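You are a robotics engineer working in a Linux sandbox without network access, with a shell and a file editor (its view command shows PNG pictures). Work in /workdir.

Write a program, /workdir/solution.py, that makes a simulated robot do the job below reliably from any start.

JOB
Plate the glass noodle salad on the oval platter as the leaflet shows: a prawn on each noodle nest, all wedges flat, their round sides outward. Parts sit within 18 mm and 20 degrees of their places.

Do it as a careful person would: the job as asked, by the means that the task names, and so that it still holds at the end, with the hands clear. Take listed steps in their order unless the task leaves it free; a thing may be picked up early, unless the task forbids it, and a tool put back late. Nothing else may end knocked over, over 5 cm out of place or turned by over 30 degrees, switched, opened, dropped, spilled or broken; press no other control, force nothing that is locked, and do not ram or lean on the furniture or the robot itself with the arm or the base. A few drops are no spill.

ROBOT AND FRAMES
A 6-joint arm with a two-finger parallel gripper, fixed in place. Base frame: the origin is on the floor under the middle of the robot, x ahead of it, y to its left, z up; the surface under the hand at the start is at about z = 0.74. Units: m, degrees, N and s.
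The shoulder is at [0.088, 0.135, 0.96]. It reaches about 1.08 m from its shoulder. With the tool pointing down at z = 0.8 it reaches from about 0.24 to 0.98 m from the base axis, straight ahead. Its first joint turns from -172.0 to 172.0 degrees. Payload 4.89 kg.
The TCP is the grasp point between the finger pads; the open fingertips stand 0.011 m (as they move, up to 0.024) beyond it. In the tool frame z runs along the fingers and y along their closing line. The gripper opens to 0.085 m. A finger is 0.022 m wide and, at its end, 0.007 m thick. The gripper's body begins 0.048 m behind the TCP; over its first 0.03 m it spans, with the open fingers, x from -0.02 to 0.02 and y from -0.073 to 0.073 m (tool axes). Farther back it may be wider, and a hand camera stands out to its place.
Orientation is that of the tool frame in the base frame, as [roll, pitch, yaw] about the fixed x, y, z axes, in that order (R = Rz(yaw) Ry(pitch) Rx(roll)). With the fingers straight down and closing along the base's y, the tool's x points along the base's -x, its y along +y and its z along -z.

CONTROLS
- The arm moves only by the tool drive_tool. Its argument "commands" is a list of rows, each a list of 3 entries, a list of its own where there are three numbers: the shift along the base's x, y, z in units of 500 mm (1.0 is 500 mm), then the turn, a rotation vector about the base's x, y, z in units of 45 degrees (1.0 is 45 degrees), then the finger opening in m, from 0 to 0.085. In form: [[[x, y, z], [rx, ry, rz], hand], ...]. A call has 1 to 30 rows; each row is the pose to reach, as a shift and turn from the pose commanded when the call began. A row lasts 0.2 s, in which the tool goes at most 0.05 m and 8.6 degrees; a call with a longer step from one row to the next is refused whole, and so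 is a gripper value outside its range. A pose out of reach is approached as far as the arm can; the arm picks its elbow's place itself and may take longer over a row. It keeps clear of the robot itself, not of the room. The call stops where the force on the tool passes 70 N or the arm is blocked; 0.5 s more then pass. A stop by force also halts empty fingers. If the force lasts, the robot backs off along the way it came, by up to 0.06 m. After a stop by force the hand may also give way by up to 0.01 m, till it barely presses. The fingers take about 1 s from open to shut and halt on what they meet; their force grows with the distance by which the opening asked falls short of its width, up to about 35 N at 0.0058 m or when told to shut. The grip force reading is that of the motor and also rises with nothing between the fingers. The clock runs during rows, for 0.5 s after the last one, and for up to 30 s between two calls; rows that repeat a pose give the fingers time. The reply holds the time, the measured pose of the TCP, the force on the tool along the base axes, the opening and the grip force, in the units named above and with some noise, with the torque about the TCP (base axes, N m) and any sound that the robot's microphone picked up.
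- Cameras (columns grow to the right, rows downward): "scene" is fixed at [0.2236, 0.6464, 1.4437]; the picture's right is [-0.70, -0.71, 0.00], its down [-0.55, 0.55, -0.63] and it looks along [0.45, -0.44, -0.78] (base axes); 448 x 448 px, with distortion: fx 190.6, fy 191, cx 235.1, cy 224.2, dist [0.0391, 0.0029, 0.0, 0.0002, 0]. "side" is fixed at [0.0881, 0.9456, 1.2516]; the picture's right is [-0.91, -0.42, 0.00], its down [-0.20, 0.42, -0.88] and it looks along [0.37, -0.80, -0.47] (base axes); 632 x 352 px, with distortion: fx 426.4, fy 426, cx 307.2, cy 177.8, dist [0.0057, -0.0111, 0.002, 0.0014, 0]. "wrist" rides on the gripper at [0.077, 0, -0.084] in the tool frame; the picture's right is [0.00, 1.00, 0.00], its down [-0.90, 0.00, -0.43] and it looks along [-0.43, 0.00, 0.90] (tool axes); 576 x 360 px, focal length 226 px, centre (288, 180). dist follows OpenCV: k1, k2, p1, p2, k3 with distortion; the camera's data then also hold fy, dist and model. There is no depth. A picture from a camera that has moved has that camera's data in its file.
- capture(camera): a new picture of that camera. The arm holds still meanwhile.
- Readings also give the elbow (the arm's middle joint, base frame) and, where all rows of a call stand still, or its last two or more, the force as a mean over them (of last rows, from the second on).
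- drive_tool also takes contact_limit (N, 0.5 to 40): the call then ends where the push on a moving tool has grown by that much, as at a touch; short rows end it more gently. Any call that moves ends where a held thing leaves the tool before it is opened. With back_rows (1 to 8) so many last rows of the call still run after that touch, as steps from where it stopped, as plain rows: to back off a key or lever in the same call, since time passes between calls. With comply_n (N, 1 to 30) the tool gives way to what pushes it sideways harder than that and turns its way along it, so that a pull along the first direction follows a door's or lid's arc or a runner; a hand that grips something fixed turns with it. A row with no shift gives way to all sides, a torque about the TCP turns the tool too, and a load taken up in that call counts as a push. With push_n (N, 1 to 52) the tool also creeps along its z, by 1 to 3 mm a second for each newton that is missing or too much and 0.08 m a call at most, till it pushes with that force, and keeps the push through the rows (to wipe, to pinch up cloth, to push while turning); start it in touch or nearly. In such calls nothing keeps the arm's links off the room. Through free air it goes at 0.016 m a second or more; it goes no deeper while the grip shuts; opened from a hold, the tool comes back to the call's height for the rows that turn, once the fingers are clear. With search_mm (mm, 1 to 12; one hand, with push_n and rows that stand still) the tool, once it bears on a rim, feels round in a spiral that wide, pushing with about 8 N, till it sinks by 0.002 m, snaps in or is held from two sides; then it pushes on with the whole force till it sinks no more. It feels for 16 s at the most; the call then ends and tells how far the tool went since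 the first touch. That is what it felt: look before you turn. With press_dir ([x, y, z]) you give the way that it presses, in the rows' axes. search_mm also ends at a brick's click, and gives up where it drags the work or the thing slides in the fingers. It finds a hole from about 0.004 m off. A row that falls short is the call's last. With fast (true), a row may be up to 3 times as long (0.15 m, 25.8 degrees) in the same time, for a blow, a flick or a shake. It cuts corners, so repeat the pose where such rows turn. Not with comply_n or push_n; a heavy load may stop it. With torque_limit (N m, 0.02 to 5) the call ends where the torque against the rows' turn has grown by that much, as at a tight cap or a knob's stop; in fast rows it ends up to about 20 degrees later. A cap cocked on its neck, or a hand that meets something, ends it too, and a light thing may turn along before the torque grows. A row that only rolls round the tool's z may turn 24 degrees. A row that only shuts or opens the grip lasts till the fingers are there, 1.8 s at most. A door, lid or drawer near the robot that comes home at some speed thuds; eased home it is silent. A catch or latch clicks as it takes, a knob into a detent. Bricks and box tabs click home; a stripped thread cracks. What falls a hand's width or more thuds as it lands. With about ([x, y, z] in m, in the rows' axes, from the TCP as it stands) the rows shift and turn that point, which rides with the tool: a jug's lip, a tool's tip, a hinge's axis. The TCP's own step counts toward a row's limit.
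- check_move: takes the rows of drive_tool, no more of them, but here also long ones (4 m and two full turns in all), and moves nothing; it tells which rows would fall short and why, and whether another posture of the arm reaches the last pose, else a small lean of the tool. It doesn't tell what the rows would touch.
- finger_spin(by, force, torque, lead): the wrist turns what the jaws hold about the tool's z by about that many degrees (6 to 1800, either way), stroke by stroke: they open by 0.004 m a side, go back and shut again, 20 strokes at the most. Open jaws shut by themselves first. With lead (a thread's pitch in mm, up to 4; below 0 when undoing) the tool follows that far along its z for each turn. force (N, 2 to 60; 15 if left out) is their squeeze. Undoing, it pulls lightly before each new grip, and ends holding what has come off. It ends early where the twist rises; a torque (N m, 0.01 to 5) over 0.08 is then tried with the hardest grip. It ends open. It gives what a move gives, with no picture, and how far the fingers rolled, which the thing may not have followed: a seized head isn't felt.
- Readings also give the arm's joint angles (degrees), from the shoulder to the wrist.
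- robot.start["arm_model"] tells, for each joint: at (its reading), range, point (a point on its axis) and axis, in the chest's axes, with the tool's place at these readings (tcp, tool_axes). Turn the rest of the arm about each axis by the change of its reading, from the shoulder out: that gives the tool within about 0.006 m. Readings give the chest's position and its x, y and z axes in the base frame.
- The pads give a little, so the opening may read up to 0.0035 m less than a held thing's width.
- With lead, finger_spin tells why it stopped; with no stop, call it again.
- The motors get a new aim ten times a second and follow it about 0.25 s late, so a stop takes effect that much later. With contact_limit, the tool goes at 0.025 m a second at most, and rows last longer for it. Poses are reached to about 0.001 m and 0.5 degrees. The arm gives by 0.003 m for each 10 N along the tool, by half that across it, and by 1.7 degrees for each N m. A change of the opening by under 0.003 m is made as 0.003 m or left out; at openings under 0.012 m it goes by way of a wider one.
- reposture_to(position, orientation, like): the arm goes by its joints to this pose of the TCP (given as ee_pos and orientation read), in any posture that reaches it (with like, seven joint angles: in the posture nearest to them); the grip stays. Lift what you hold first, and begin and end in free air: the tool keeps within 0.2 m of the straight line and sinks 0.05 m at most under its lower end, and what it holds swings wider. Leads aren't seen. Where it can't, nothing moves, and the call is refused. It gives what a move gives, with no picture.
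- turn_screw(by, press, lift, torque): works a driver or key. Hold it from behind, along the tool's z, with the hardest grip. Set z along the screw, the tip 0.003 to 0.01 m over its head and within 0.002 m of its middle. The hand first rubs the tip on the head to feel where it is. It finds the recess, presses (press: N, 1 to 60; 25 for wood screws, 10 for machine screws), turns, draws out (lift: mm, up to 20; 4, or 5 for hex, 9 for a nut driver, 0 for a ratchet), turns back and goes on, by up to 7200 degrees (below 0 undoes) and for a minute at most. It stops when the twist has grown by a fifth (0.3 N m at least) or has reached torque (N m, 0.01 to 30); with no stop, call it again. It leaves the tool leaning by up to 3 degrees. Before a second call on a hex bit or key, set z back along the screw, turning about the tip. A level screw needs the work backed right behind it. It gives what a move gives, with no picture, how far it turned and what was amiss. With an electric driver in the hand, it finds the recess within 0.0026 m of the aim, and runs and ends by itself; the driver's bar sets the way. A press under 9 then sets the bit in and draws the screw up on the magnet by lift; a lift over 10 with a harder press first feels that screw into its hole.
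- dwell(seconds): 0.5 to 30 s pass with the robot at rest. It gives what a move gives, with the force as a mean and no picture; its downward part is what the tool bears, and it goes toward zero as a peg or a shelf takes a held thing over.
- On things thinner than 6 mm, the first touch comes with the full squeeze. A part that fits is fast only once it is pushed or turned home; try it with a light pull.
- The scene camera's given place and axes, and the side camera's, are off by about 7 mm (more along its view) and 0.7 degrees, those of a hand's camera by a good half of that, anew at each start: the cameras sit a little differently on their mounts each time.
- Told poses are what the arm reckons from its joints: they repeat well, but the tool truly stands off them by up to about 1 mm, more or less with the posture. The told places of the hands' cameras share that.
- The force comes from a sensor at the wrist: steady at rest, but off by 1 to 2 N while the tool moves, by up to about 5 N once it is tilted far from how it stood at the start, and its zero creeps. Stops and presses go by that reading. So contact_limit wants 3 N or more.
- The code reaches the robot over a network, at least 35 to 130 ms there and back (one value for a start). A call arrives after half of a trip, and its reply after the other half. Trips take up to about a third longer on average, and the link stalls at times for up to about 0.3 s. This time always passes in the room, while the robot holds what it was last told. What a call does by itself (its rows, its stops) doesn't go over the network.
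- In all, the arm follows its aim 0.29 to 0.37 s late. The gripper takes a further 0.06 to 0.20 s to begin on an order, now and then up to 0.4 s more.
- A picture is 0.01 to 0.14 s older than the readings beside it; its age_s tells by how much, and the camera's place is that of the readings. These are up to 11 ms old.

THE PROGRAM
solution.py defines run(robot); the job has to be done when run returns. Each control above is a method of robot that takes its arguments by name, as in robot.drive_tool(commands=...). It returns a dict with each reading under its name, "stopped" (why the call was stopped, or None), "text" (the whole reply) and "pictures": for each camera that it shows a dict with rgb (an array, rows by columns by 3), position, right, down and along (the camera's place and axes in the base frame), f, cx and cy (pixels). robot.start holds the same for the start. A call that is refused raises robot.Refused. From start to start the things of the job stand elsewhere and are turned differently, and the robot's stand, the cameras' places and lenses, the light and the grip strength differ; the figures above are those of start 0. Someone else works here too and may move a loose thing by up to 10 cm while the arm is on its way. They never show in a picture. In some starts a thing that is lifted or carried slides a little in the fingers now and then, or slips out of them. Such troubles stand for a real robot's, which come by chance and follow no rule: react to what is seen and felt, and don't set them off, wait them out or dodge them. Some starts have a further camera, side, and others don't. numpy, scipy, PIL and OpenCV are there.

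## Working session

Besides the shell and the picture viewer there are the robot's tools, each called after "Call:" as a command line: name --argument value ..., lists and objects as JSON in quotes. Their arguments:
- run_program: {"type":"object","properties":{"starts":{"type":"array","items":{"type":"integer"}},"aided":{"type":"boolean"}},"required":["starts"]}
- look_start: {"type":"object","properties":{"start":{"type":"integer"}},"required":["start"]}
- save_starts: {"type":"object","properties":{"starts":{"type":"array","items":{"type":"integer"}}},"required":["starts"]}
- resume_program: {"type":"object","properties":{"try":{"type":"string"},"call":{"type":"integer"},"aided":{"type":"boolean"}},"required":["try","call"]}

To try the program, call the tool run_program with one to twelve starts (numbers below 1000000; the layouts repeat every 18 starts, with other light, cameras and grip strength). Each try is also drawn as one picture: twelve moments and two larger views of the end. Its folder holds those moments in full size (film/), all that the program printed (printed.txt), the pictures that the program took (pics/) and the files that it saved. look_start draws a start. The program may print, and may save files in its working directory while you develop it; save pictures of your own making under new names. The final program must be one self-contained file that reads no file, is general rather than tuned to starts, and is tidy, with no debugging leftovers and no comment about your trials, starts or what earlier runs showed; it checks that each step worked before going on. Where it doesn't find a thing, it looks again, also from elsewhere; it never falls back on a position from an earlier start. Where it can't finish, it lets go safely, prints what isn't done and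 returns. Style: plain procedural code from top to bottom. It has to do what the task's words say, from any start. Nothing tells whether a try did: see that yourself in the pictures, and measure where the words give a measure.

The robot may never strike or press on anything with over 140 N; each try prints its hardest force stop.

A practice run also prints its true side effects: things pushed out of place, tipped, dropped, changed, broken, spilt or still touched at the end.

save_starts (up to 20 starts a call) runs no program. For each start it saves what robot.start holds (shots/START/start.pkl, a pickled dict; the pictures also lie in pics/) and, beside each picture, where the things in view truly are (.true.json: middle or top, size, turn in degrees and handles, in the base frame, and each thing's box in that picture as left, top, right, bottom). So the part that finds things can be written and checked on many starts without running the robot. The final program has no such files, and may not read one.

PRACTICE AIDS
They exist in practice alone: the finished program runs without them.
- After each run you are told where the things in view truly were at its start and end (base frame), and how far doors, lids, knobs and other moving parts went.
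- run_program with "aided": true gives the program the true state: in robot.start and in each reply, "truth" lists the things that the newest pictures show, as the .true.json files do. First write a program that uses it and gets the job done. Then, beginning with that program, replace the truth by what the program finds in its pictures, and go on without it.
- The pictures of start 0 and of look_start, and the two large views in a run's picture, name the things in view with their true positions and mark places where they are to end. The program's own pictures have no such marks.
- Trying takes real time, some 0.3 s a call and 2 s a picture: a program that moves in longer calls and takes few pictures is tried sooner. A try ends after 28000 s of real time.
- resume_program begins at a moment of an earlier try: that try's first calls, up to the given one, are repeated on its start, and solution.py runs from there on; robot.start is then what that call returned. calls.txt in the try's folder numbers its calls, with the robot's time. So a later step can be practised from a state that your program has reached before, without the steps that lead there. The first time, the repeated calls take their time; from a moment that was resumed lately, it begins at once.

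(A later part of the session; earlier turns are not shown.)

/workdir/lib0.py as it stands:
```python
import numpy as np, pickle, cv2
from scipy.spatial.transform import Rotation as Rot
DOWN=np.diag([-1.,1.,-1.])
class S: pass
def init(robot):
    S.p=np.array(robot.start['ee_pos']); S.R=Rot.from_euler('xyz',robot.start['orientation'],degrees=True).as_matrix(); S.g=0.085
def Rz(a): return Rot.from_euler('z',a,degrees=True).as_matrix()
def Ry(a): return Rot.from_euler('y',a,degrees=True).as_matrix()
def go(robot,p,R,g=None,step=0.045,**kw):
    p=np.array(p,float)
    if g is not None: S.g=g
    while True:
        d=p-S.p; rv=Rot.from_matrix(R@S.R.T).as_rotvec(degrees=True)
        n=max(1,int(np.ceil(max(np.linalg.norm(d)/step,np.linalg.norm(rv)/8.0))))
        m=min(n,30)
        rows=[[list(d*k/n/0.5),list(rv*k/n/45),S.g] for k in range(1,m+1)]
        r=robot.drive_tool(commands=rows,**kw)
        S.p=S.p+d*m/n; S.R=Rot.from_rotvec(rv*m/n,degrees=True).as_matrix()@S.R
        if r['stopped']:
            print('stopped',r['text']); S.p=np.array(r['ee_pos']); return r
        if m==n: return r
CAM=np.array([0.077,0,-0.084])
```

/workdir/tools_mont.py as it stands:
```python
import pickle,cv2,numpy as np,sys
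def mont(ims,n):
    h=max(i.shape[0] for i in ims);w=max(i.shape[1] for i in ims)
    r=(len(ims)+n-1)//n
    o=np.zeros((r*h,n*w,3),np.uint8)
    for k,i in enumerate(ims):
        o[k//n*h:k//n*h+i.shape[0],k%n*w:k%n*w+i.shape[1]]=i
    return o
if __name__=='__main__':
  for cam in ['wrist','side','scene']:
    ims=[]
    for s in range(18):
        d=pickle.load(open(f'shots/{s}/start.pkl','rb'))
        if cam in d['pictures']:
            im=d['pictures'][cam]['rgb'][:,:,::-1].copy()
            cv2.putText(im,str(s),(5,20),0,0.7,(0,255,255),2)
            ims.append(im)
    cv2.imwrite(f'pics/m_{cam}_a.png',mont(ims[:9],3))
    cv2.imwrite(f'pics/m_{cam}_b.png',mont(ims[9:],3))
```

View /workdir/pics/sr.png

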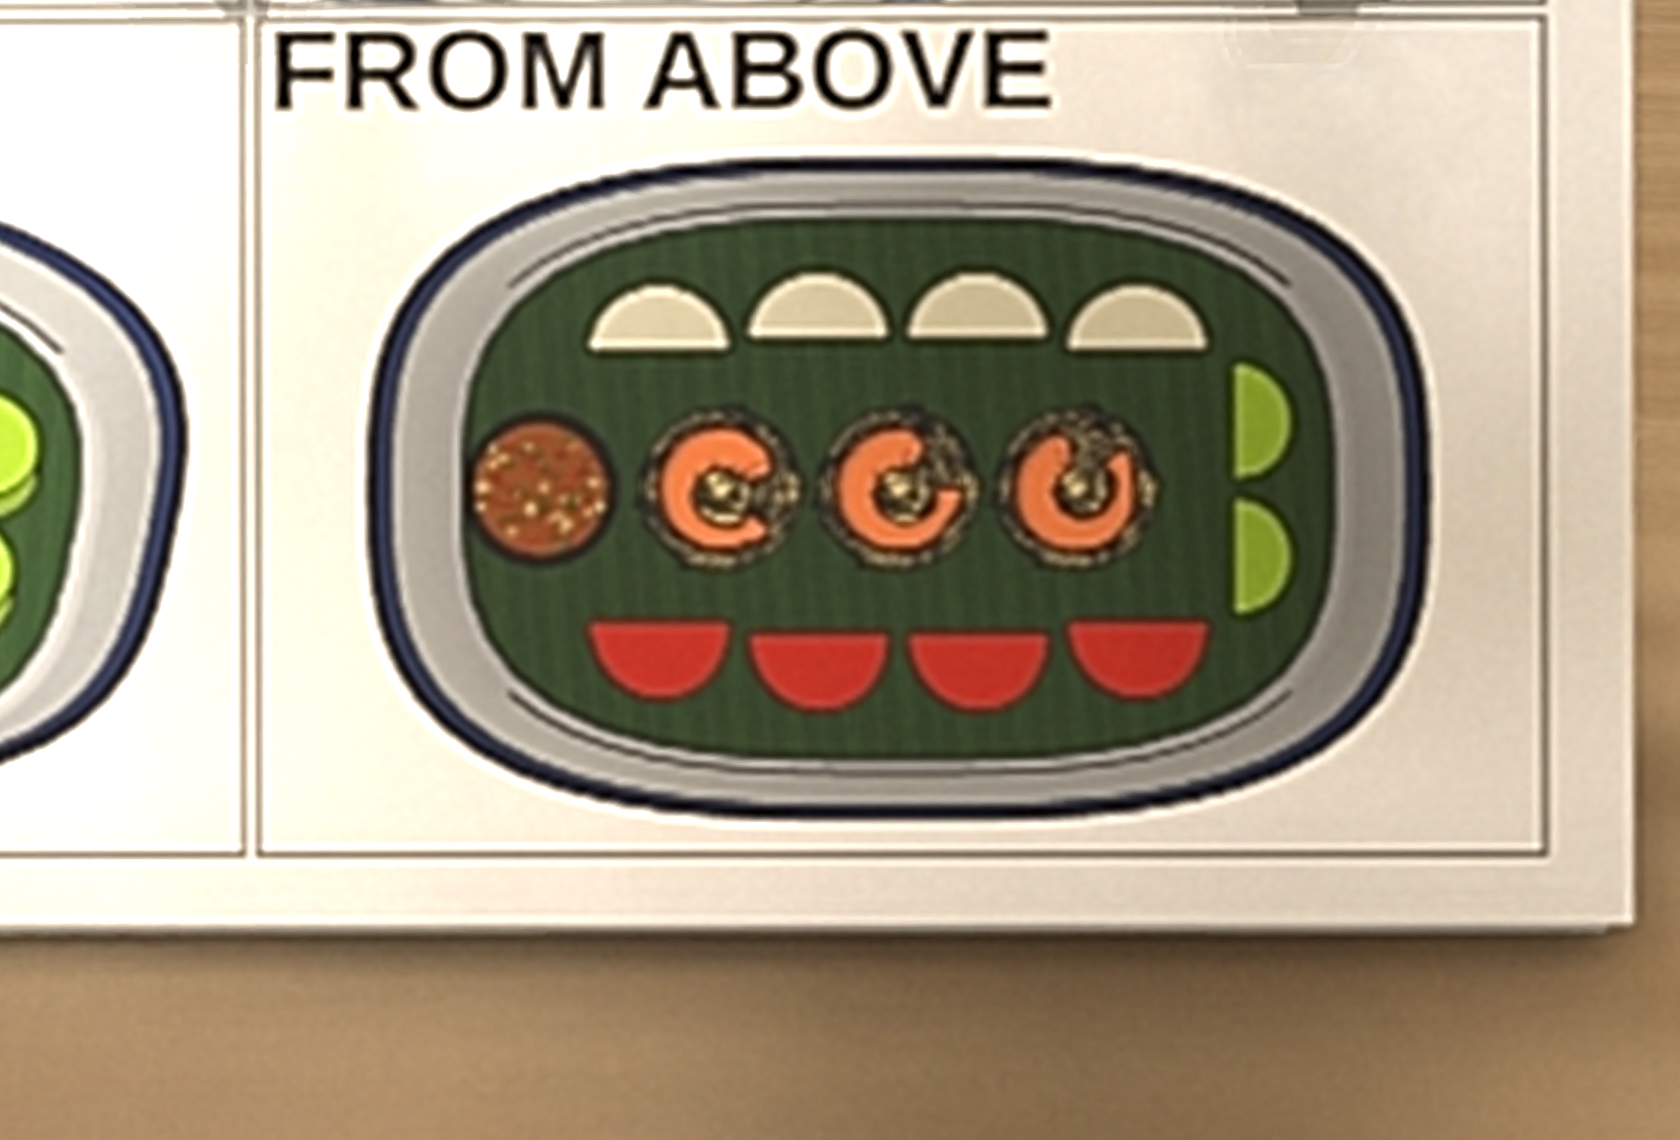

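View /workdir/pics/close.png

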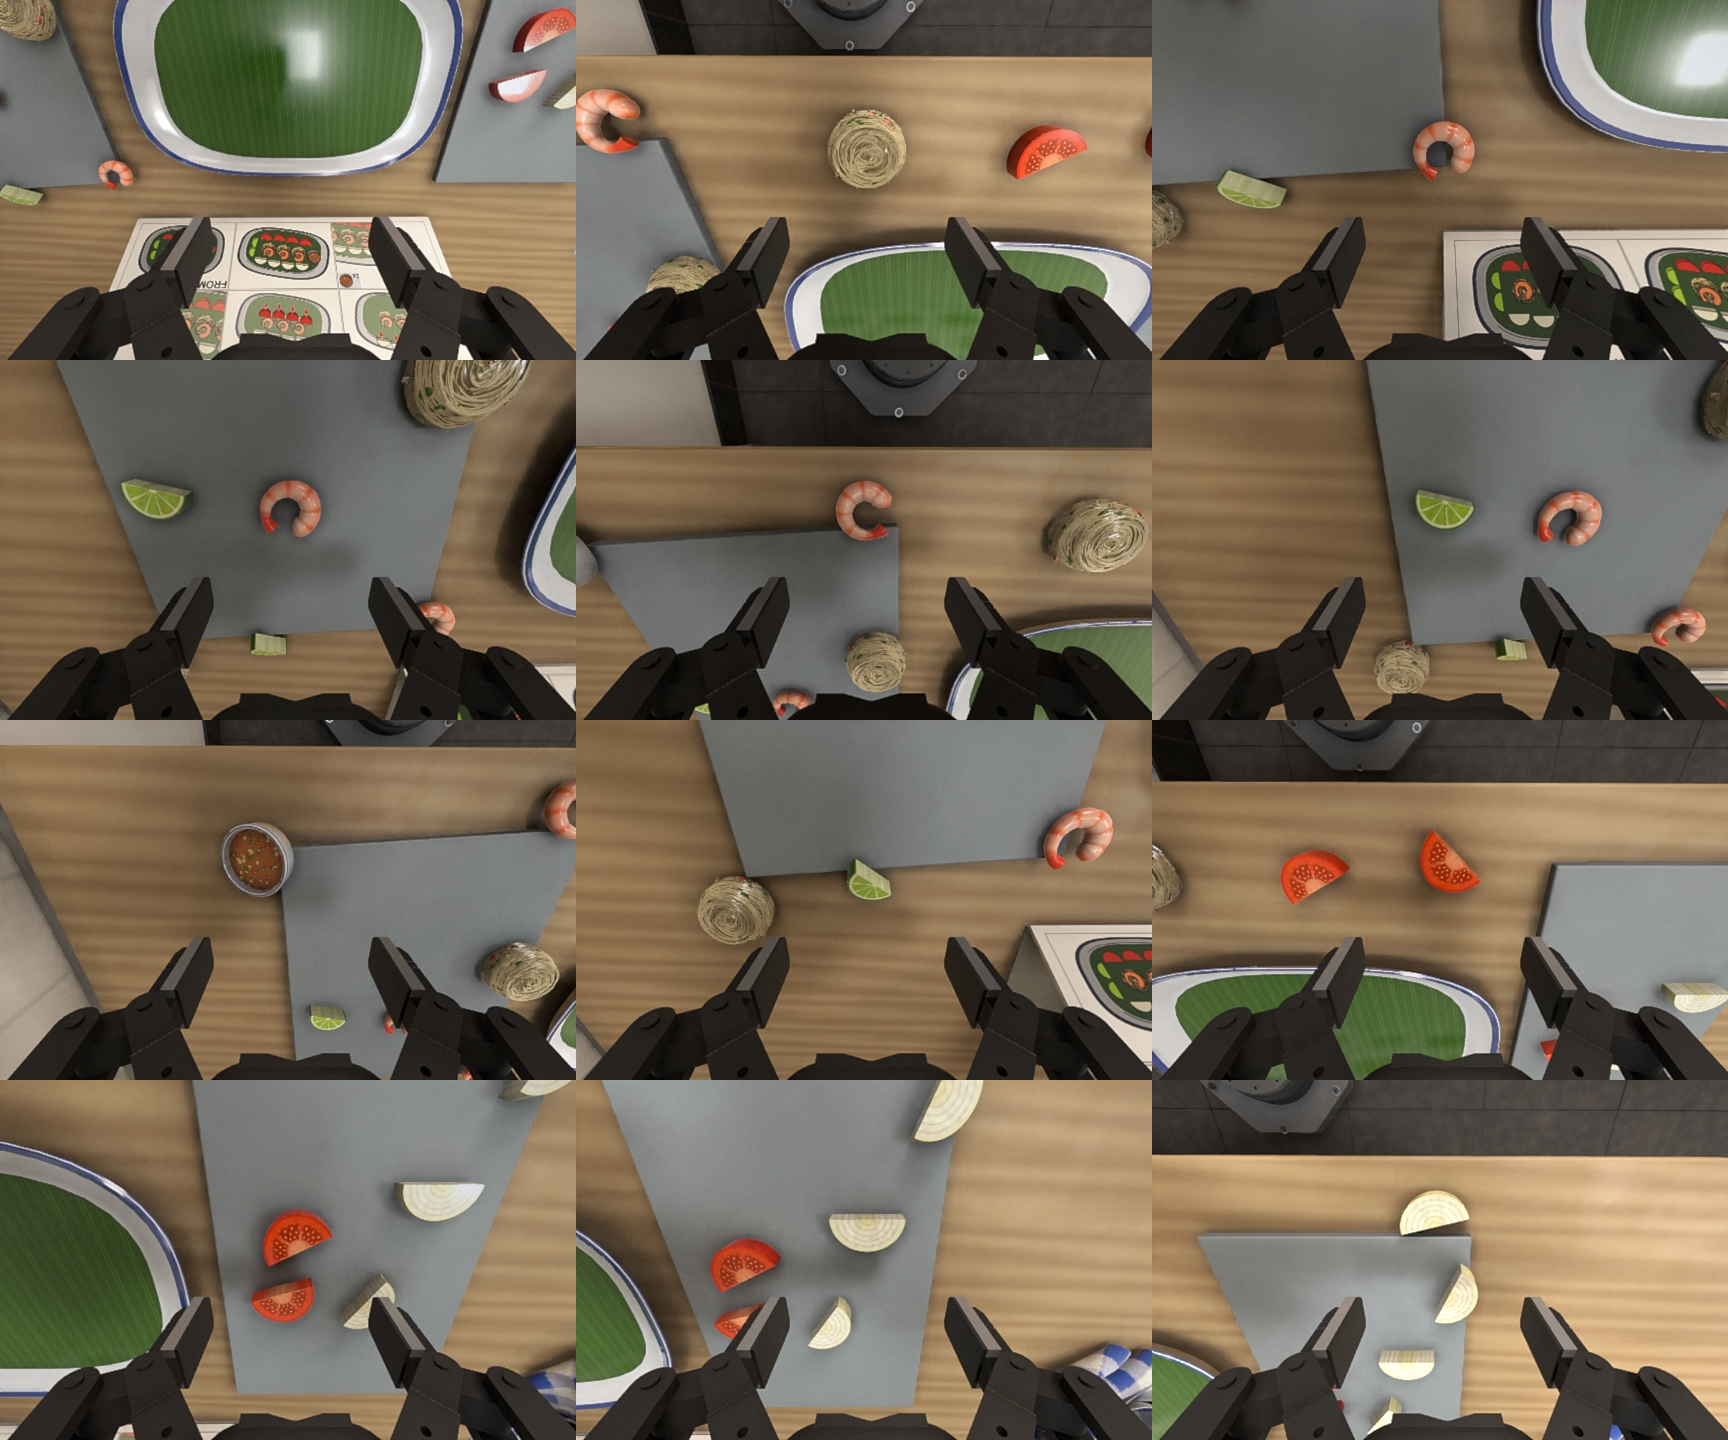

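```bash
cd /workdir; cat > dev.py <<'E'
import numpy as np,cv2,pickle,json
from tools_mont import mont
def proj(pic,P):
    R=np.array([pic['right'],pic['down'],pic['along']],float)
    q=(np.asarray(P,float)-np.array(pic['position']))@R.T
    z=np.maximum(q[...,2],1e-3);x=q[...,0]/z;y=q[...,1]/z
    if 'dist' in pic:
        k1,k2,p1,p2,k3=pic['dist'];r2=np.minimum(x*x+y*y,5);s=1+k1*r2+k2*r2*r2+k3*r2**3
        x,y=x*s+2*p1*x*y+p2*(r2+2*x*x),y*s+p1*(r2+2*y*y)+2*p2*x*y
    return np.stack([pic['f']*x+pic['cx'],pic.get('fy',pic['f'])*y+pic['cy']],-1)
def ortho(pic,c,w,h,res,z,ang=0):
    a=np.radians(ang);ex=np.array([np.cos(a),np.sin(a)]);ey=np.array([-np.sin(a),np.cos(a)])
    v,u=np.mgrid[0:h,0:w]
    xy=np.array(c[:2])-((v-h/2)*res)[...,None]*ex-((u-w/2)*res)[...,None]*ey
    uv=proj(pic,np.dstack([xy,np.full(u.shape,z)])).astype(np.float32)
    return cv2.remap(pic['rgb'],uv[...,0],uv[...,1],cv2.INTER_LINEAR)
def truth(s):
    T={}
    for c in ['scene','wrist','side']:
        try:
            for t in json.load(open(f'shots/{s}/pics/000_{c}.true.json'))['things']: T[(t['name'],tuple(t['centre']))]=t
        except FileNotFoundError: pass
    return list(T.values())
E
python3 -c "
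from dev import *
ims=[]
for s in range(18):
    d=pickle.load(open(f'shots/{s}/start.pkl','rb'))
    T=truth(s); p=T[0]['centre']
    ang=45 if p[1]>0.3 else 0
    a=np.radians(ang);ex=np.array([np.cos(a),np.sin(a)]);ey=np.array([-np.sin(a),np.cos(a)])
    c=ex*0.55+ey*0.15
    im=ortho(d['pictures']['scene'],c,450,300,0.004,0.745,ang)[:,:,::-1].copy()
    for t in T:
        q=np.array(t['centre'][:2])-c
        cv2.circle(im,(int(225-q@ey/.004),int(150-q@ex/.004)),7,(255,0,255),1)
    cv2.circle(im,(int(225+0.15/.004),int(150+.55/.004)),5,(0,255,0),-1)
    cv2.putText(im,str(s),(5,20),0,0.7,(0,255,255),2)
    ims.append(im)
    Q=np.array([t['centre'][:2] for t in T]); L=np.c_[Q@ex,Q@ey]
    print(s,ang,L[0].round(3),L[1:].min(0).round(2),L[1:].max(0).round(2),np.hypot(*Q.T).min().round(2),np.hypot(*Q.T).max().round(2),d['joint angles'],{k:round(v['f']) for k,v in d['pictures'].items()},'dist' in d['pictures']['wrist'],d['pictures']['wrist']['rgb'].shape, d['pictures']['scene'].get('model'))
cv2.imwrite('pics/orth.png',mont(ims,4))
"
```

```text
0 0 [0.522 0.136] [ 0.32 -0.32] [0.69 0.51] 0.34 0.76 [-11.6, 1.2, 0.0, 100.8, 101.9, 90.0, -11.6] {'scene': 191, 'wrist': 226, 'side': 426} False (360, 576, 3) radial
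1 45 [0.612 0.103] [ 0.38 -0.38] [0.67 0.59] 0.38 0.85 [81.9, -1.9, 0.0, 108.8, 106.9, 90.0, 81.9] {'scene': 143, 'wrist': 226, 'side': 426} False (360, 576, 3) radial
2 0 [0.515 0.084] [ 0.33 -0.34] [0.76 0.46] 0.34 0.88 [35.5, -5.8, 0.0, 118.9, 113.1, 90.0, 35.5] {'scene': 187, 'wrist': 226, 'side': 467} False (360, 576, 3) radial
3 0 [0.46  0.026] [ 0.35 -0.42] [0.61 0.44] 0.43 0.75 [-52.2, 4.9, 0.0, 99.4, 104.3, 90.0, -52.2] {'scene': 166, 'wrist': 226, 'side': 441} False (360, 576, 3) radial
4 45 [0.612 0.028] [ 0.41 -0.44] [0.77 0.4 ] 0.43 0.85 [35.6, -8.1, 0.0, 122.2, 114.1, 90.0, 35.6] {'scene': 170, 'wrist': 226, 'side': 464} False (360, 576, 3) radial
5 0 [0.549 0.031] [ 0.35 -0.38] [0.63 0.48] 0.38 0.79 [-28.3, -9.9, 0.0, 116.7, 106.9, 90.0, -28.5] {'scene': 230, 'wrist': 226, 'side': 479} False (360, 576, 3) radial
6 0 [0.498 0.105] [ 0.35 -0.38] [0.67 0.53] 0.36 0.83 [-45.1, -16.0, 0.0, 114.3, 98.4, 90.0, -45.1] {'scene': 174, 'wrist': 226, 'side': 479} False (360, 576, 3) radial
7 0 [0.57  0.126] [ 0.37 -0.35] [0.68 0.49] 0.38 0.82 [-24.9, -14.1, 0.0, 123.4, 109.5, 90.0, -24.9] {'scene': 198, 'wrist': 226, 'side': 479} False (360, 576, 3) radial
8 0 [0.545 0.116] [ 0.32 -0.34] [0.72 0.59] 0.36 0.87 [38.6, 1.3, 0.0, 103.2, 104.5, 90.0, 38.6] {'scene': 212, 'wrist': 226, 'side': 479} False (360, 576, 3) radial
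9 45 [0.54  0.012] [ 0.34 -0.46] [0.67 0.47] 0.38 0.71 [16.9, -5.1, 0.0, 110.4, 105.3, 90.0, 16.9] {'scene': 182, 'wrist': 226, 'side': 416} False (360, 576, 3) radial
10 45 [0.684 0.18 ] [ 0.48 -0.33] [0.78 0.66] 0.5 1.0 [9.2, 3.6, 0.0, 109.6, 113.3, 90.0, 9.2] {'scene': 143, 'wrist': 226, 'side': 479} False (360, 576, 3) radial
11 45 [0.664 0.088] [ 0.46 -0.4 ] [0.95 0.55] 0.53 1.01 [72.0, -4.8, 0.0, 104.3, 99.4, 90.0, 72.0] {'scene': 175, 'wrist': 226, 'side': 479} False (360, 576, 3) radial
12 45 [0.568 0.067] [ 0.37 -0.42] [0.85 0.45] 0.48 0.92 [83.9, 17.2, 0.0, 92.7, 109.8, 90.0, 83.9] {'scene': 143, 'wrist': 226, 'side': 479} False (360, 576, 3) radial
13 0 [0.509 0.117] [ 0.26 -0.36] [0.61 0.51] 0.27 0.7 [-38.7, 8.1, 0.0, 103.8, 112.0, 90.0, -38.9] {'scene': 189, 'wrist': 226, 'side': 446} False (360, 576, 3) radial
14 45 [ 0.66  -0.039] [ 0.46 -0.52] [0.85 0.45] 0.47 0.92 [23.5, -9.2, 0.0, 118.4, 109.1, 89.9, 23.5] {'scene': 208, 'wrist': 226, 'side': 479} False (360, 576, 3) radial
15 0 [0.593 0.071] [ 0.42 -0.33] [0.77 0.56] 0.44 0.95 [-49.8, 8.7, 0.0, 94.5, 103.3, 90.0, -49.8] {'scene': 210, 'wrist': 226, 'side': 438} False (360, 576, 3) radial
16 0 [0.431 0.137] [ 0.29 -0.38] [0.57 0.59] 0.44 0.78 [-5.0, 2.0, 0.0, 108.1, 110.1, 89.8, -4.8] {'scene': 190, 'wrist': 226, 'side': 455} False (360, 576, 3) radial
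17 45 [0.597 0.079] [ 0.39 -0.42] [0.81 0.48] 0.45 0.92 [40.1, 13.7, 0.0, 89.5, 103.1, 90.0, 40.1] {'scene': 143, 'wrist': 226, 'side': 479} False (360, 576, 3) radial
```

View /workdir/pics/orth.png

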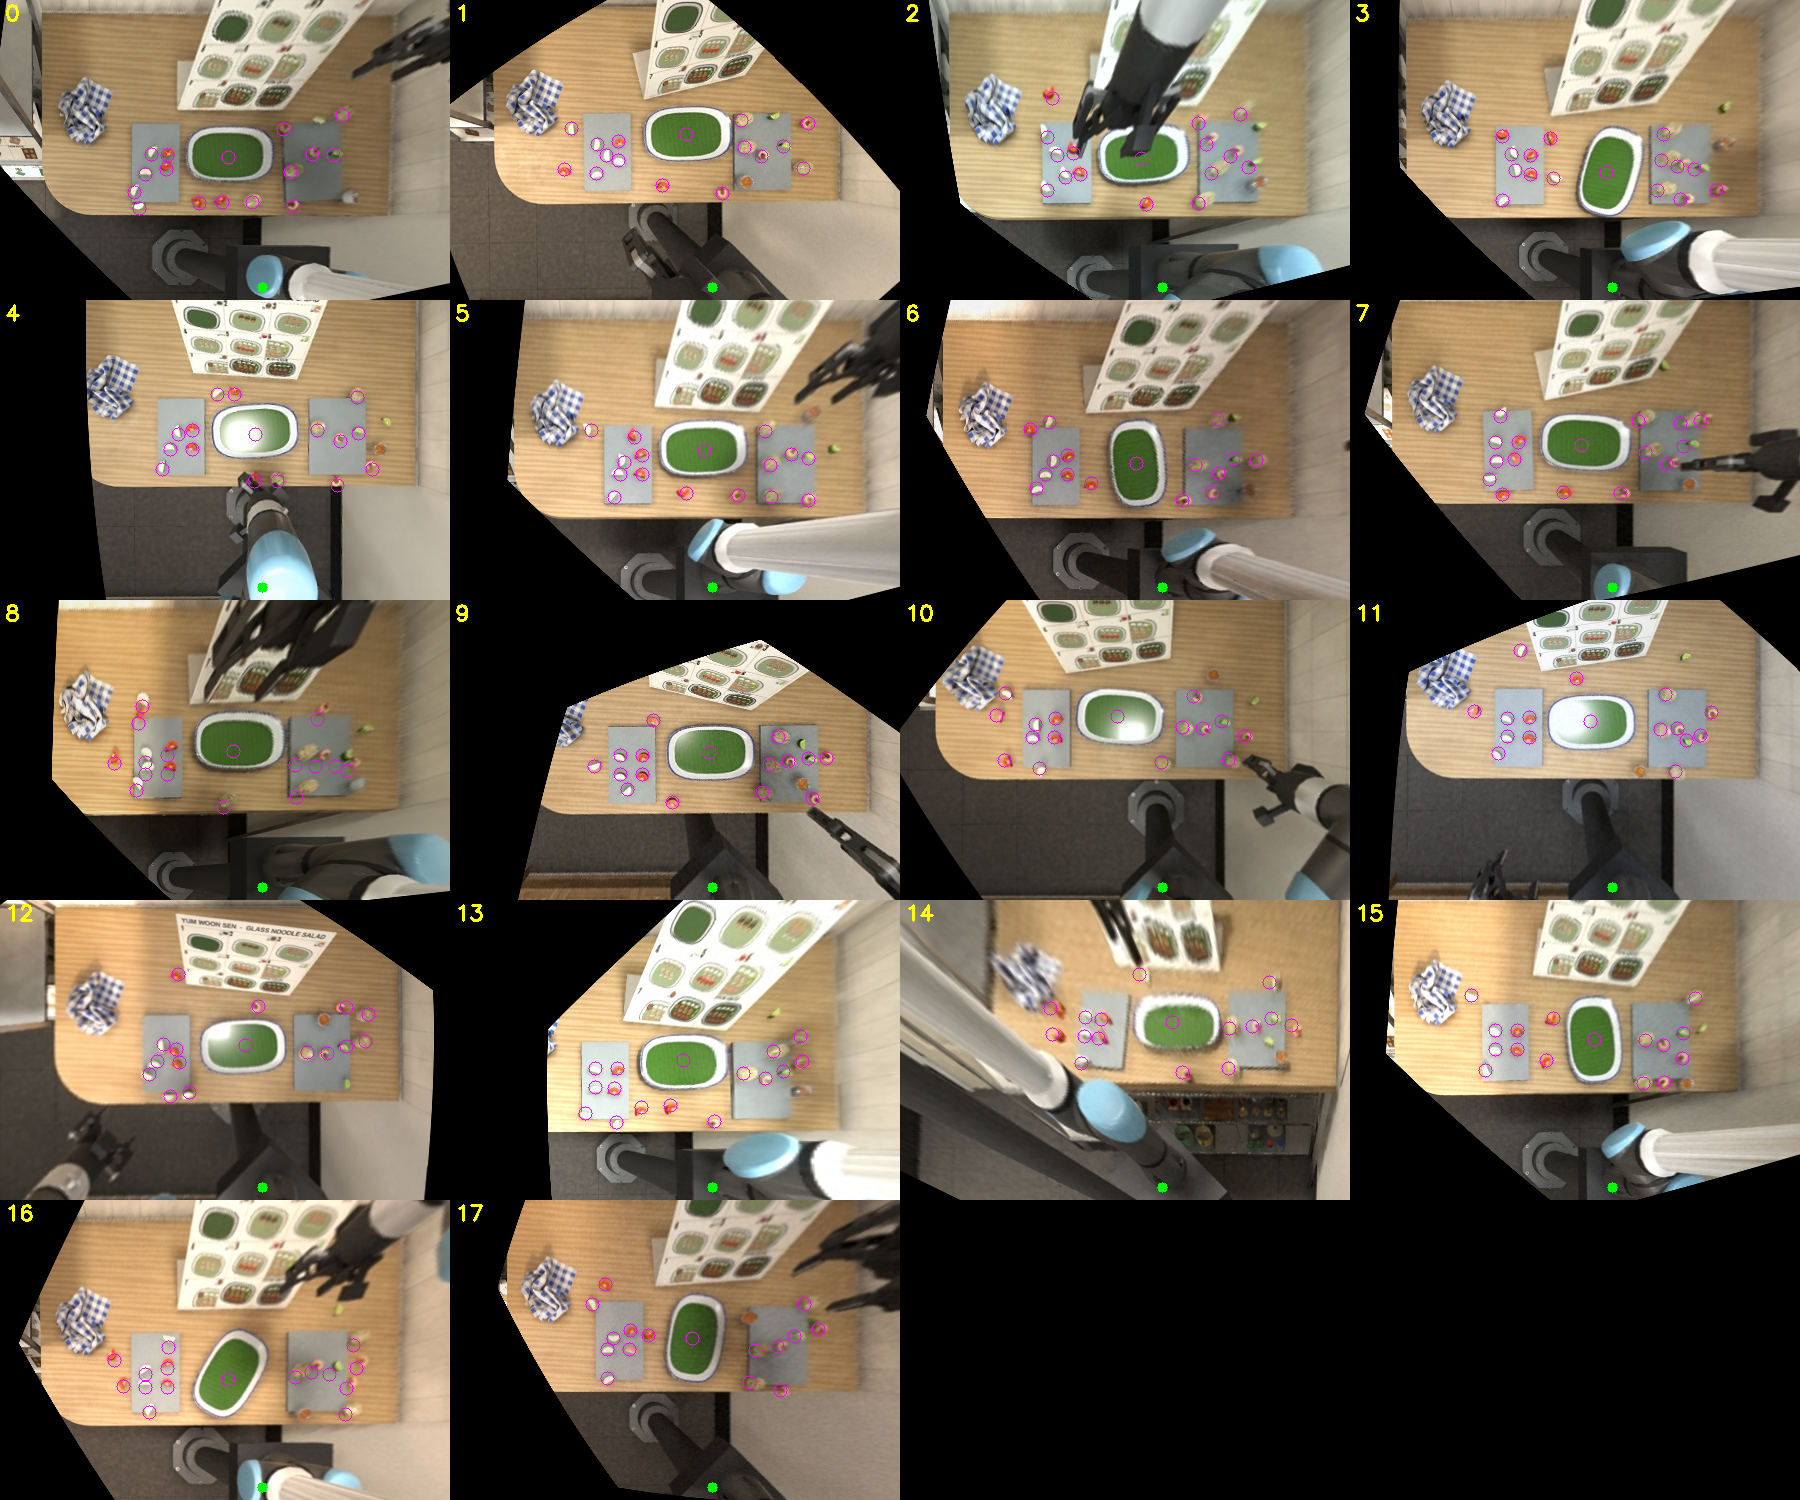

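```bash
cd /workdir; cat lib0.py > solution.py; cat >> solution.py <<'E'
def show(tag,r): print(tag,r['time'],r['ee_pos'],r['force'],r['finger_gap'],r['grip_force'],r['stopped'])
def grip(robot,g):
    S.g=g
    return robot.drive_tool(commands=[[[0,0,0],[0,0,0],g]]*2)
def run(robot):
    init(robot)
    out=[]
    go(robot,[0.68,0.45,0.9],DOWN)
    for g in [0.085,0.07,0.055,0.04,0.025,0.0]:
        go(robot,[0.69,0.45,0.775],DOWN,g); r=grip(robot,g); show('g',r)
        r=go(robot,[0.69,0.45,0.74],DOWN,step=0.002,contact_limit=4); show('touch',r)
        r=robot.dwell(seconds=0.5); show('  dwell',r)
        go(robot,[0.69,0.45,0.80],DOWN)
        out.append(robot.capture(camera='wrist'))
    go(robot,[0.6,0.3,0.85],DOWN)
    for x,y in [(0.522,0.136),(0.522+.075,0.136),(0.522+.088,0.136)]:
        go(robot,[x,y,0.80],Rz(90)@DOWN)
        r=go(robot,[x,y,0.75],Rz(90)@DOWN,step=0.002,contact_limit=4); show('leaf',r)
        r=robot.dwell(seconds=0.5); show('  dwell',r)
        go(robot,[x,y,0.80],Rz(90)@DOWN)
    for name,x,y,z,yaw,w in [('nest',0.342,0.039,0.74,0,0.052),('tomato',0.338,0.253,0.74,44,0.025),('onion',0.452,0.47,0.75,-90,0.021),('lime',0.528,-0.282,0.75,77,0.019),('prawn',0.534,-0.198,0.75,-6,0.039)]:
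        R=Rz(yaw)@DOWN
        go(robot,[S.p[0],S.p[1],0.85],S.R)
        go(robot,[x,y,0.85],R,w+0.02)
        go(robot,[x,y,z+0.027],R)
        for d in [0.006,0.003,0,-0.003,-0.006]:
            r=grip(robot,w+d); show(name+' %.3f'%(w+d),r)
            if r['grip_force']>5: break
        r=go(robot,[x,y,z+0.06],R); show('lift',r)
        out.append(robot.capture(camera='wrist'))
        r=go(robot,[x,y,z+0.027],R); grip(robot,w+0.02)
    go(robot,[S.p[0],S.p[1],0.85],S.R)
    # gripper portraits for the side camera
    for yaw,g in [(25,0.085),(25,0.03),(115,0.03)]:
        go(robot,[0.3,0.45,1.1],Rz(0)@DOWN,g)
        go(robot,[0.19,0.72,1.06],Rz(yaw-90)@DOWN,g)
        out.append(robot.capture(camera='side'))
    pickle.dump(out,open('close.pkl','wb'))
E
```

```text
(no output)
```

Call:
run_program --starts '[0]'

```text
start 0: the program ran to its end; ended at 168 s after 117 calls; force stops 0; side effects: tomato wedge broken; picture: runs/004_start0/film.png
truly, at the start (base frame, m): oval platter middle [0.522, 0.136, 0.751], turned -90.0 degrees; glass noodle nest middle [0.342, 0.039, 0.753], turned 121.0 degrees; prawn middle [0.631, -0.082, 0.757], turned 17.0 degrees; glass noodle nest middle [0.459, -0.113, 0.763], turned 34.0 degrees; prawn middle [0.534, -0.198, 0.757], turned -6.0 degrees; glass noodle nest middle [0.687, -0.319, 0.753], turned -42.0 degrees; prawn middle [0.323, -0.123, 0.752], turned 87.0 degrees; tomato wedge middle [0.338, 0.253, 0.746], turned -136.0 degrees; onion wedge middle [0.381, 0.513, 0.756], turned -24.0 degrees; tomato wedge middle [0.472, 0.383, 0.756], turned 117.0 degrees; onion wedge middle [0.452, 0.47, 0.756], turned -90.0 degrees; tomato wedge middle [0.528, 0.38, 0.756], turned -73.0 degrees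; onion wedge middle [0.531, 0.445, 0.756], turned -34.0 degrees; tomato wedge middle [0.341, 0.16, 0.746], turned 120.0 degrees; onion wedge middle [0.317, 0.492, 0.746], turned 104.0 degrees; lime wedge middle [0.528, -0.282, 0.756], turned -103.0 degrees
truly, at the end (base frame, m): oval platter middle [0.522, 0.136, 0.751], turned -90.0 degrees; glass noodle nest middle [0.342, 0.039, 0.753], turned 122.0 degrees; prawn middle [0.631, -0.082, 0.757], turned 17.0 degrees; glass noodle nest middle [0.459, -0.113, 0.763], turned 34.0 degrees; prawn middle [0.534, -0.198, 0.757], turned -6.0 degrees; glass noodle nest middle [0.687, -0.319, 0.753], turned -42.0 degrees; prawn middle [0.323, -0.123, 0.752], turned 87.0 degrees; tomato wedge middle [0.338, 0.253, 0.746], turned -136.0 degrees; onion wedge middle [0.381, 0.513, 0.756], turned -24.0 degrees; tomato wedge middle [0.472, 0.383, 0.756], turned 117.0 degrees; onion wedge middle [0.452, 0.47, 0.756], turned -90.0 degrees; tomato wedge middle [0.528, 0.38, 0.756], turned -73.0 degrees; onion wedge middle [0.531, 0.445, 0.756], turned -34.0 degrees; tomato wedge middle [0.341, 0.16, 0.746], turned 120.0 degrees; onion wedge middle [0.317, 0.492, 0.746], turned 104.0 degrees; lime wedge middle [0.528, -0.282, 0.756], turned -103.0 degrees
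orce on the tool changed by as much as was asked; the commanded pose now lies on the row's line, as far along as the tool got
leaf 72.8 [0.6095, 0.1355, 0.7699] [0.2, -1.0, 0.6] 0.0 24.8 stopped in row 18: the force on the tool changed by as much as was asked; the commanded pose now lies on the row's line, as far along as the tool got
  dwell 74.0 [0.6096, 0.1354, 0.7699] [0.2, -1.0, 0.6] 0.0 25.7 None
nest 0.058 81.8 [0.3419, 0.0395, 0.767] [0.8, 0.1, 0.6] 0.0582 0.1 None
nest 0.055 83.0 [0.3419, 0.0395, 0.767] [0.9, -0.1, 0.5] 0.055 0.1 None
nest 0.052 84.1 [0.3419, 0.0395, 0.767] [0.7, 0.0, 0.9] 0.0525 0.0 None
nest 0.049 85.2 [0.3419, 0.0397, 0.7675] [0.5, 0.2, 2.2] 0.0496 5.1 None
lift 86.2 [0.3417, 0.0398, 0.7999] [0.3, 0.4, -0.5] 0.0496 4.7 None
tomato 0.031 94.7 [0.3382, 0.2532, 0.7672] [0.2, -0.4, 0.4] 0.0314 0.0 None
tomato 0.028 95.8 [0.3382, 0.2532, 0.7672] [0.0, -0.1, 0.7] 0.0285 0.0 None
tomato 0.025 97.0 [0.3382, 0.2532, 0.7672] [0.1, -0.5, 0.5] 0.0253 0.0 None
tomato 0.022 98.6 [0.3382, 0.2532, 0.7674] [0.0, -0.4, 0.4] 0.0221 0.2 stopped in row 2: the held thing left the tool; the commanded pose is now the measured one
tomato 0.019 99.7 [0.3382, 0.2532, 0.7675] [0.2, -0.4, 0.9] 0.0195 0.8 None
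lift 100.6 [0.3381, 0.2531, 0.8005] [-0.1, 0.2, -0.7] 0.0195 1.5 None
onion 0.027 111.2 [0.4524, 0.4702, 0.7767] [0.2, -0.4, 0.5] 0.0272 0.0 None
onion 0.024 112.3 [0.4524, 0.4702, 0.7767] [0.2, -0.2, 0.6] 0.0243 0.1 None
onion 0.021 113.5 [0.4524, 0.4702, 0.7767] [0.4, 0.1, 0.6] 0.0211 0.1 None
onion 0.018 114.6 [0.4524, 0.4702, 0.7767] [0.2, -0.5, 0.6] 0.0195 7.8 None
lift 115.5 [0.4522, 0.4699, 0.8102] [-0.1, -0.6, -0.5] 0.0195 8.2 None
lime 0.025 127.0 [0.5285, -0.2816, 0.7771] [0.1, -0.8, 0.4] 0.0253 0.0 None
lime 0.022 128.2 [0.5285, -0.2817, 0.7771] [0.4, -0.6, 0.3] 0.0224 0.1 None
lime 0.019 129.3 [0.5285, -0.2817, 0.7771] [0.1, -0.8, 0.3] 0.0192 0.0 None
lime 0.016 130.4 [0.5285, -0.2816, 0.7772] [0.2, -0.8, 0.5] 0.0176 9.2 None
lift 131.4 [0.5284, -0.2818, 0.8107] [-0.5, -0.2, -0.6] 0.0176 9.4 None
prawn 0.045 140.9 [0.534, -0.1983, 0.7777] [0.4, -0.8, -0.1] 0.0451 0.0 None
prawn 0.042 142.1 [0.534, -0.1983, 0.7777] [0.5, -0.5, 0.1] 0.0419 0.0 None
prawn 0.039 143.2 [0.534, -0.1983, 0.7777] [0.7, -0.6, 0.2] 0.039 0.1 None
prawn 0.036 144.3 [0.534, -0.1984, 0.7779] [-0.2, -0.6, 2.7] 0.0371 4.8 None
prawn 0.033 146.3 [0.534, -0.1984, 0.7781] [0.0, -0.7, 2.7] 0.0355 8.6 None
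lift 147.2 [0.534, -0.1982, 0.8101] [0.2, -0.7, -0.6] 0.0355 8.8 None
```

```bash
cd /workdir; cut -c1-110 runs/004_start0/printed.txt | grep -E "^(g|touch|  dwell|leaf)"; python3 -c "
from dev import *
C=pickle.load(open('runs/004_start0/close.pkl','rb'))
cv2.imwrite('pics/close.png',mont([list(r['pictures'].values())[0]['rgb'][:,:,::-1] for r in C[2:]],3))
"
```

```text
g 5.5 [0.69, 0.4498, 0.7751] [0.3, -0.1, 0.2] 0.0851 0.0 None
grip_force: 0.4
touch 9.1 [0.69, 0.45, 0.7509] [-0.2, 0.0, 1.5] 0.0851 0.4 stopped in row 15: the force on the tool changed by
  dwell 10.2 [0.69, 0.45, 0.7509] [0.3, 0.1, 1.4] 0.0851 0.2 None
g 14.2 [0.6904, 0.4494, 0.775] [0.3, -0.4, 0.0] 0.0704 0.1 None
grip_force: 0.4
touch 17.2 [0.6903, 0.4494, 0.756] [-0.1, -0.2, 0.4] 0.0704 0.4 stopped in row 12: the force on the tool chang
  dwell 18.4 [0.6904, 0.4494, 0.756] [-0.2, -0.2, 0.7] 0.0704 0.3 None
g 22.1 [0.6894, 0.4503, 0.7756] [0.0, 0.1, 0.7] 0.055 0.0 None
grip_force: 0.1
touch 24.8 [0.6893, 0.4502, 0.7601] [0.2, -0.1, 0.6] 0.055 0.1 stopped in row 10: the force on the tool change
  dwell 26.0 [0.6894, 0.4502, 0.7601] [0.3, 0.0, 0.5] 0.055 0.1 None
g 29.7 [0.6903, 0.4496, 0.7751] [0.3, -0.4, -0.2] 0.0403 0.1 None
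grip_force: 0.1
touch 32.0 [0.6904, 0.4498, 0.7627] [0.2, 0.3, 0.8] 0.0403 0.1 stopped in row 8: the force on the tool changed
  dwell 33.2 [0.6905, 0.4498, 0.7627] [-0.1, 0.4, 0.7] 0.0403 0.1 None
g 37.0 [0.6899, 0.4507, 0.775] [-0.1, 0.1, 0.6] 0.0253 0.0 None
grip_force: 0.0
touch 39.3 [0.69, 0.4509, 0.7637] [0.8, 0.2, 0.6] 0.0253 0.0 stopped in row 8: the force on the tool changed b
  dwell 40.4 [0.6899, 0.4509, 0.7637] [0.6, -0.3, 0.0] 0.0253 0.0 None
g 44.2 [0.6898, 0.4493, 0.7752] [0.3, -0.2, 0.4] 0.0 25.7 None
grip_force: 25.6
touch 46.5 [0.6901, 0.4492, 0.7641] [0.4, -0.3, 0.5] 0.0 25.6 stopped in row 9: the force on the tool changed 
  dwell 47.7 [0.6901, 0.4492, 0.7641] [0.2, -0.4, 0.3] 0.0 25.6 None
grip_force: 25.5
leaf 58.0 [0.5215, 0.1362, 0.7701] [0.4, -0.4, 0.0] 0.0 25.5 stopped in row 18: the force on the tool changed 
  dwell 59.2 [0.5216, 0.1362, 0.7702] [0.7, -0.1, -0.2] 0.0 26.2 None
grip_force: 25.9
leaf 65.5 [0.5977, 0.1362, 0.7701] [0.5, -0.6, 0.2] 0.0 25.9 stopped in row 18: the force on the tool changed 
  dwell 66.7 [0.5978, 0.1362, 0.7701] [0.8, -0.3, 0.1] 0.0 25.4 None
grip_force: 24.8
leaf 72.8 [0.6095, 0.1355, 0.7699] [0.2, -1.0, 0.6] 0.0 24.8 stopped in row 18: the force on the tool changed 
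  dwell 74.0 [0.6096, 0.1354, 0.7699] [0.2, -1.0, 0.6] 0.0 25.7 None
```

View /workdir/pics/close.png

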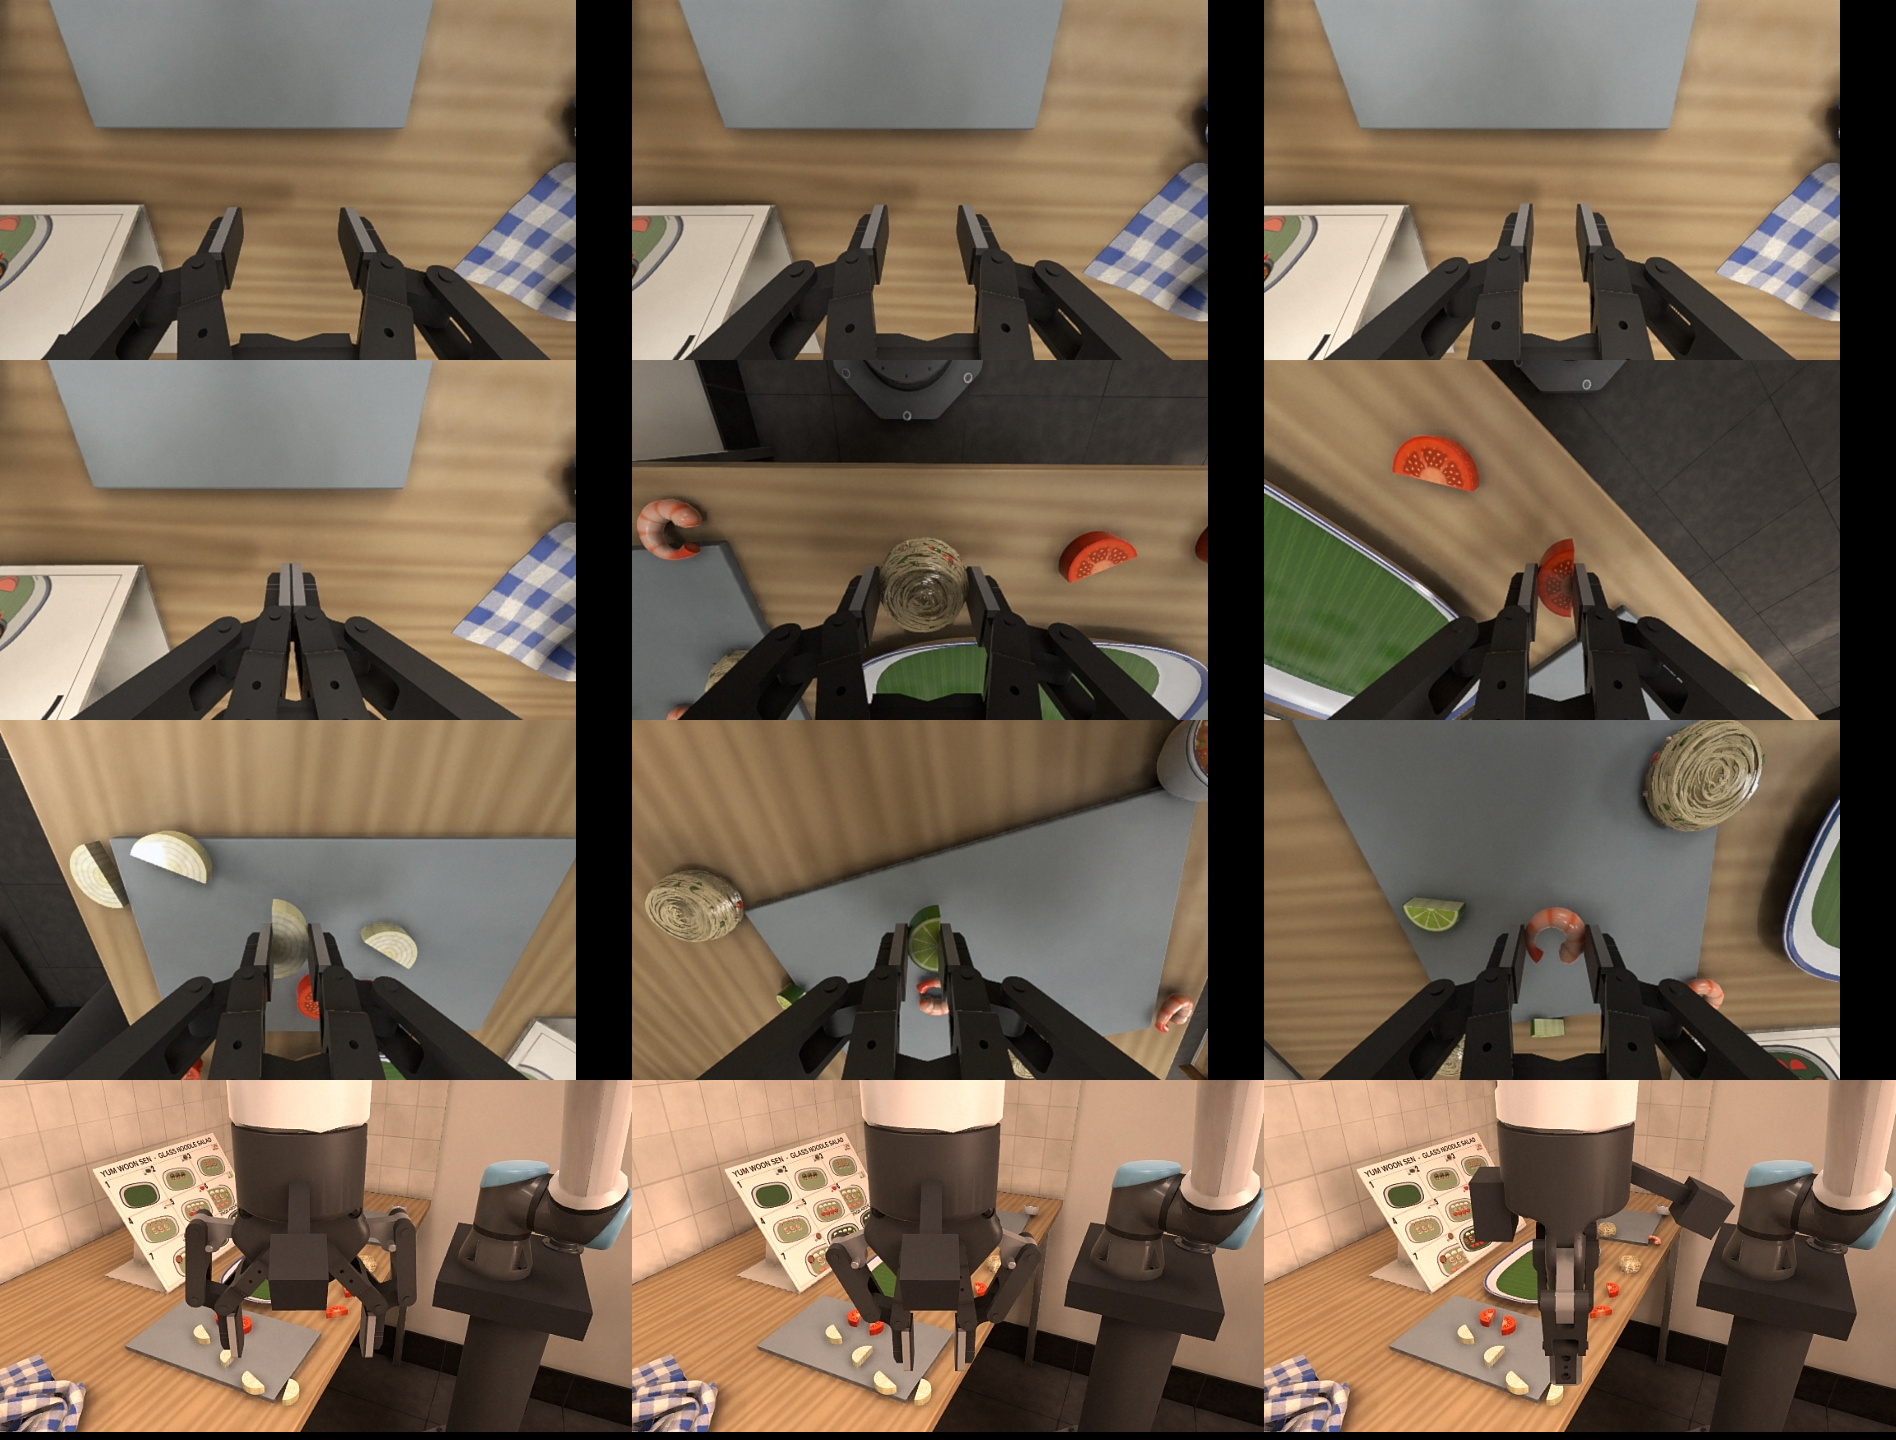

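```bash
cd /workdir; cat lib0.py > solution.py; cat >> solution.py <<'E'
def show(tag,r): print(tag,r['ee_pos'][2],r['finger_gap'],r['grip_force'],(r['stopped'] or '')[:50])
def grip(robot,g):
    S.g=g
    return robot.drive_tool(commands=[[[0,0,0],[0,0,0],g]]*2)
def run(robot):
    init(robot)
    T=robot.start['truth']
    px=T[0]['centre'][0]
    sq={0.522:[0.0005,0.001,0.001,0.001],0.549:[0.0015]*4,0.509:[0.002]*4,0.515:[0.0025]*4}[px]
    for t,d in zip([t for t in T if t['name']=='tomato wedge'],sq):
        x,y,_=t['centre']; z=t['foot_top_z'][0]; w=0.025
        yaw=(t['yaw']+90)%180-90
        R=Rz(yaw)@DOWN
        go(robot,[S.p[0],S.p[1],0.88],S.R)
        go(robot,[x,y,0.85],R,w+0.014)
        go(robot,[x,y,z+0.0265],R)
        grip(robot,w+0.004)
        r=grip(robot,w-d); show('%.4f'%(w-d),r)
        r=robot.dwell(seconds=2); show('  dwell',r)
        r=go(robot,[x,y,z+0.06],R); show('  lift',r)
        r=robot.capture(camera='wrist')
        print('  ',[(u['size'],u['centre'][2]) for u in r['truth'] if u['name']=='tomato wedge' and np.hypot(u['centre'][0]-x,u['centre'][1]-y)<0.02])
        r=go(robot,[x,y,z+0.027],R); grip(robot,w+0.014)
    go(robot,[S.p[0],S.p[1],0.85],S.R)
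E
```

```text
(no output)
```

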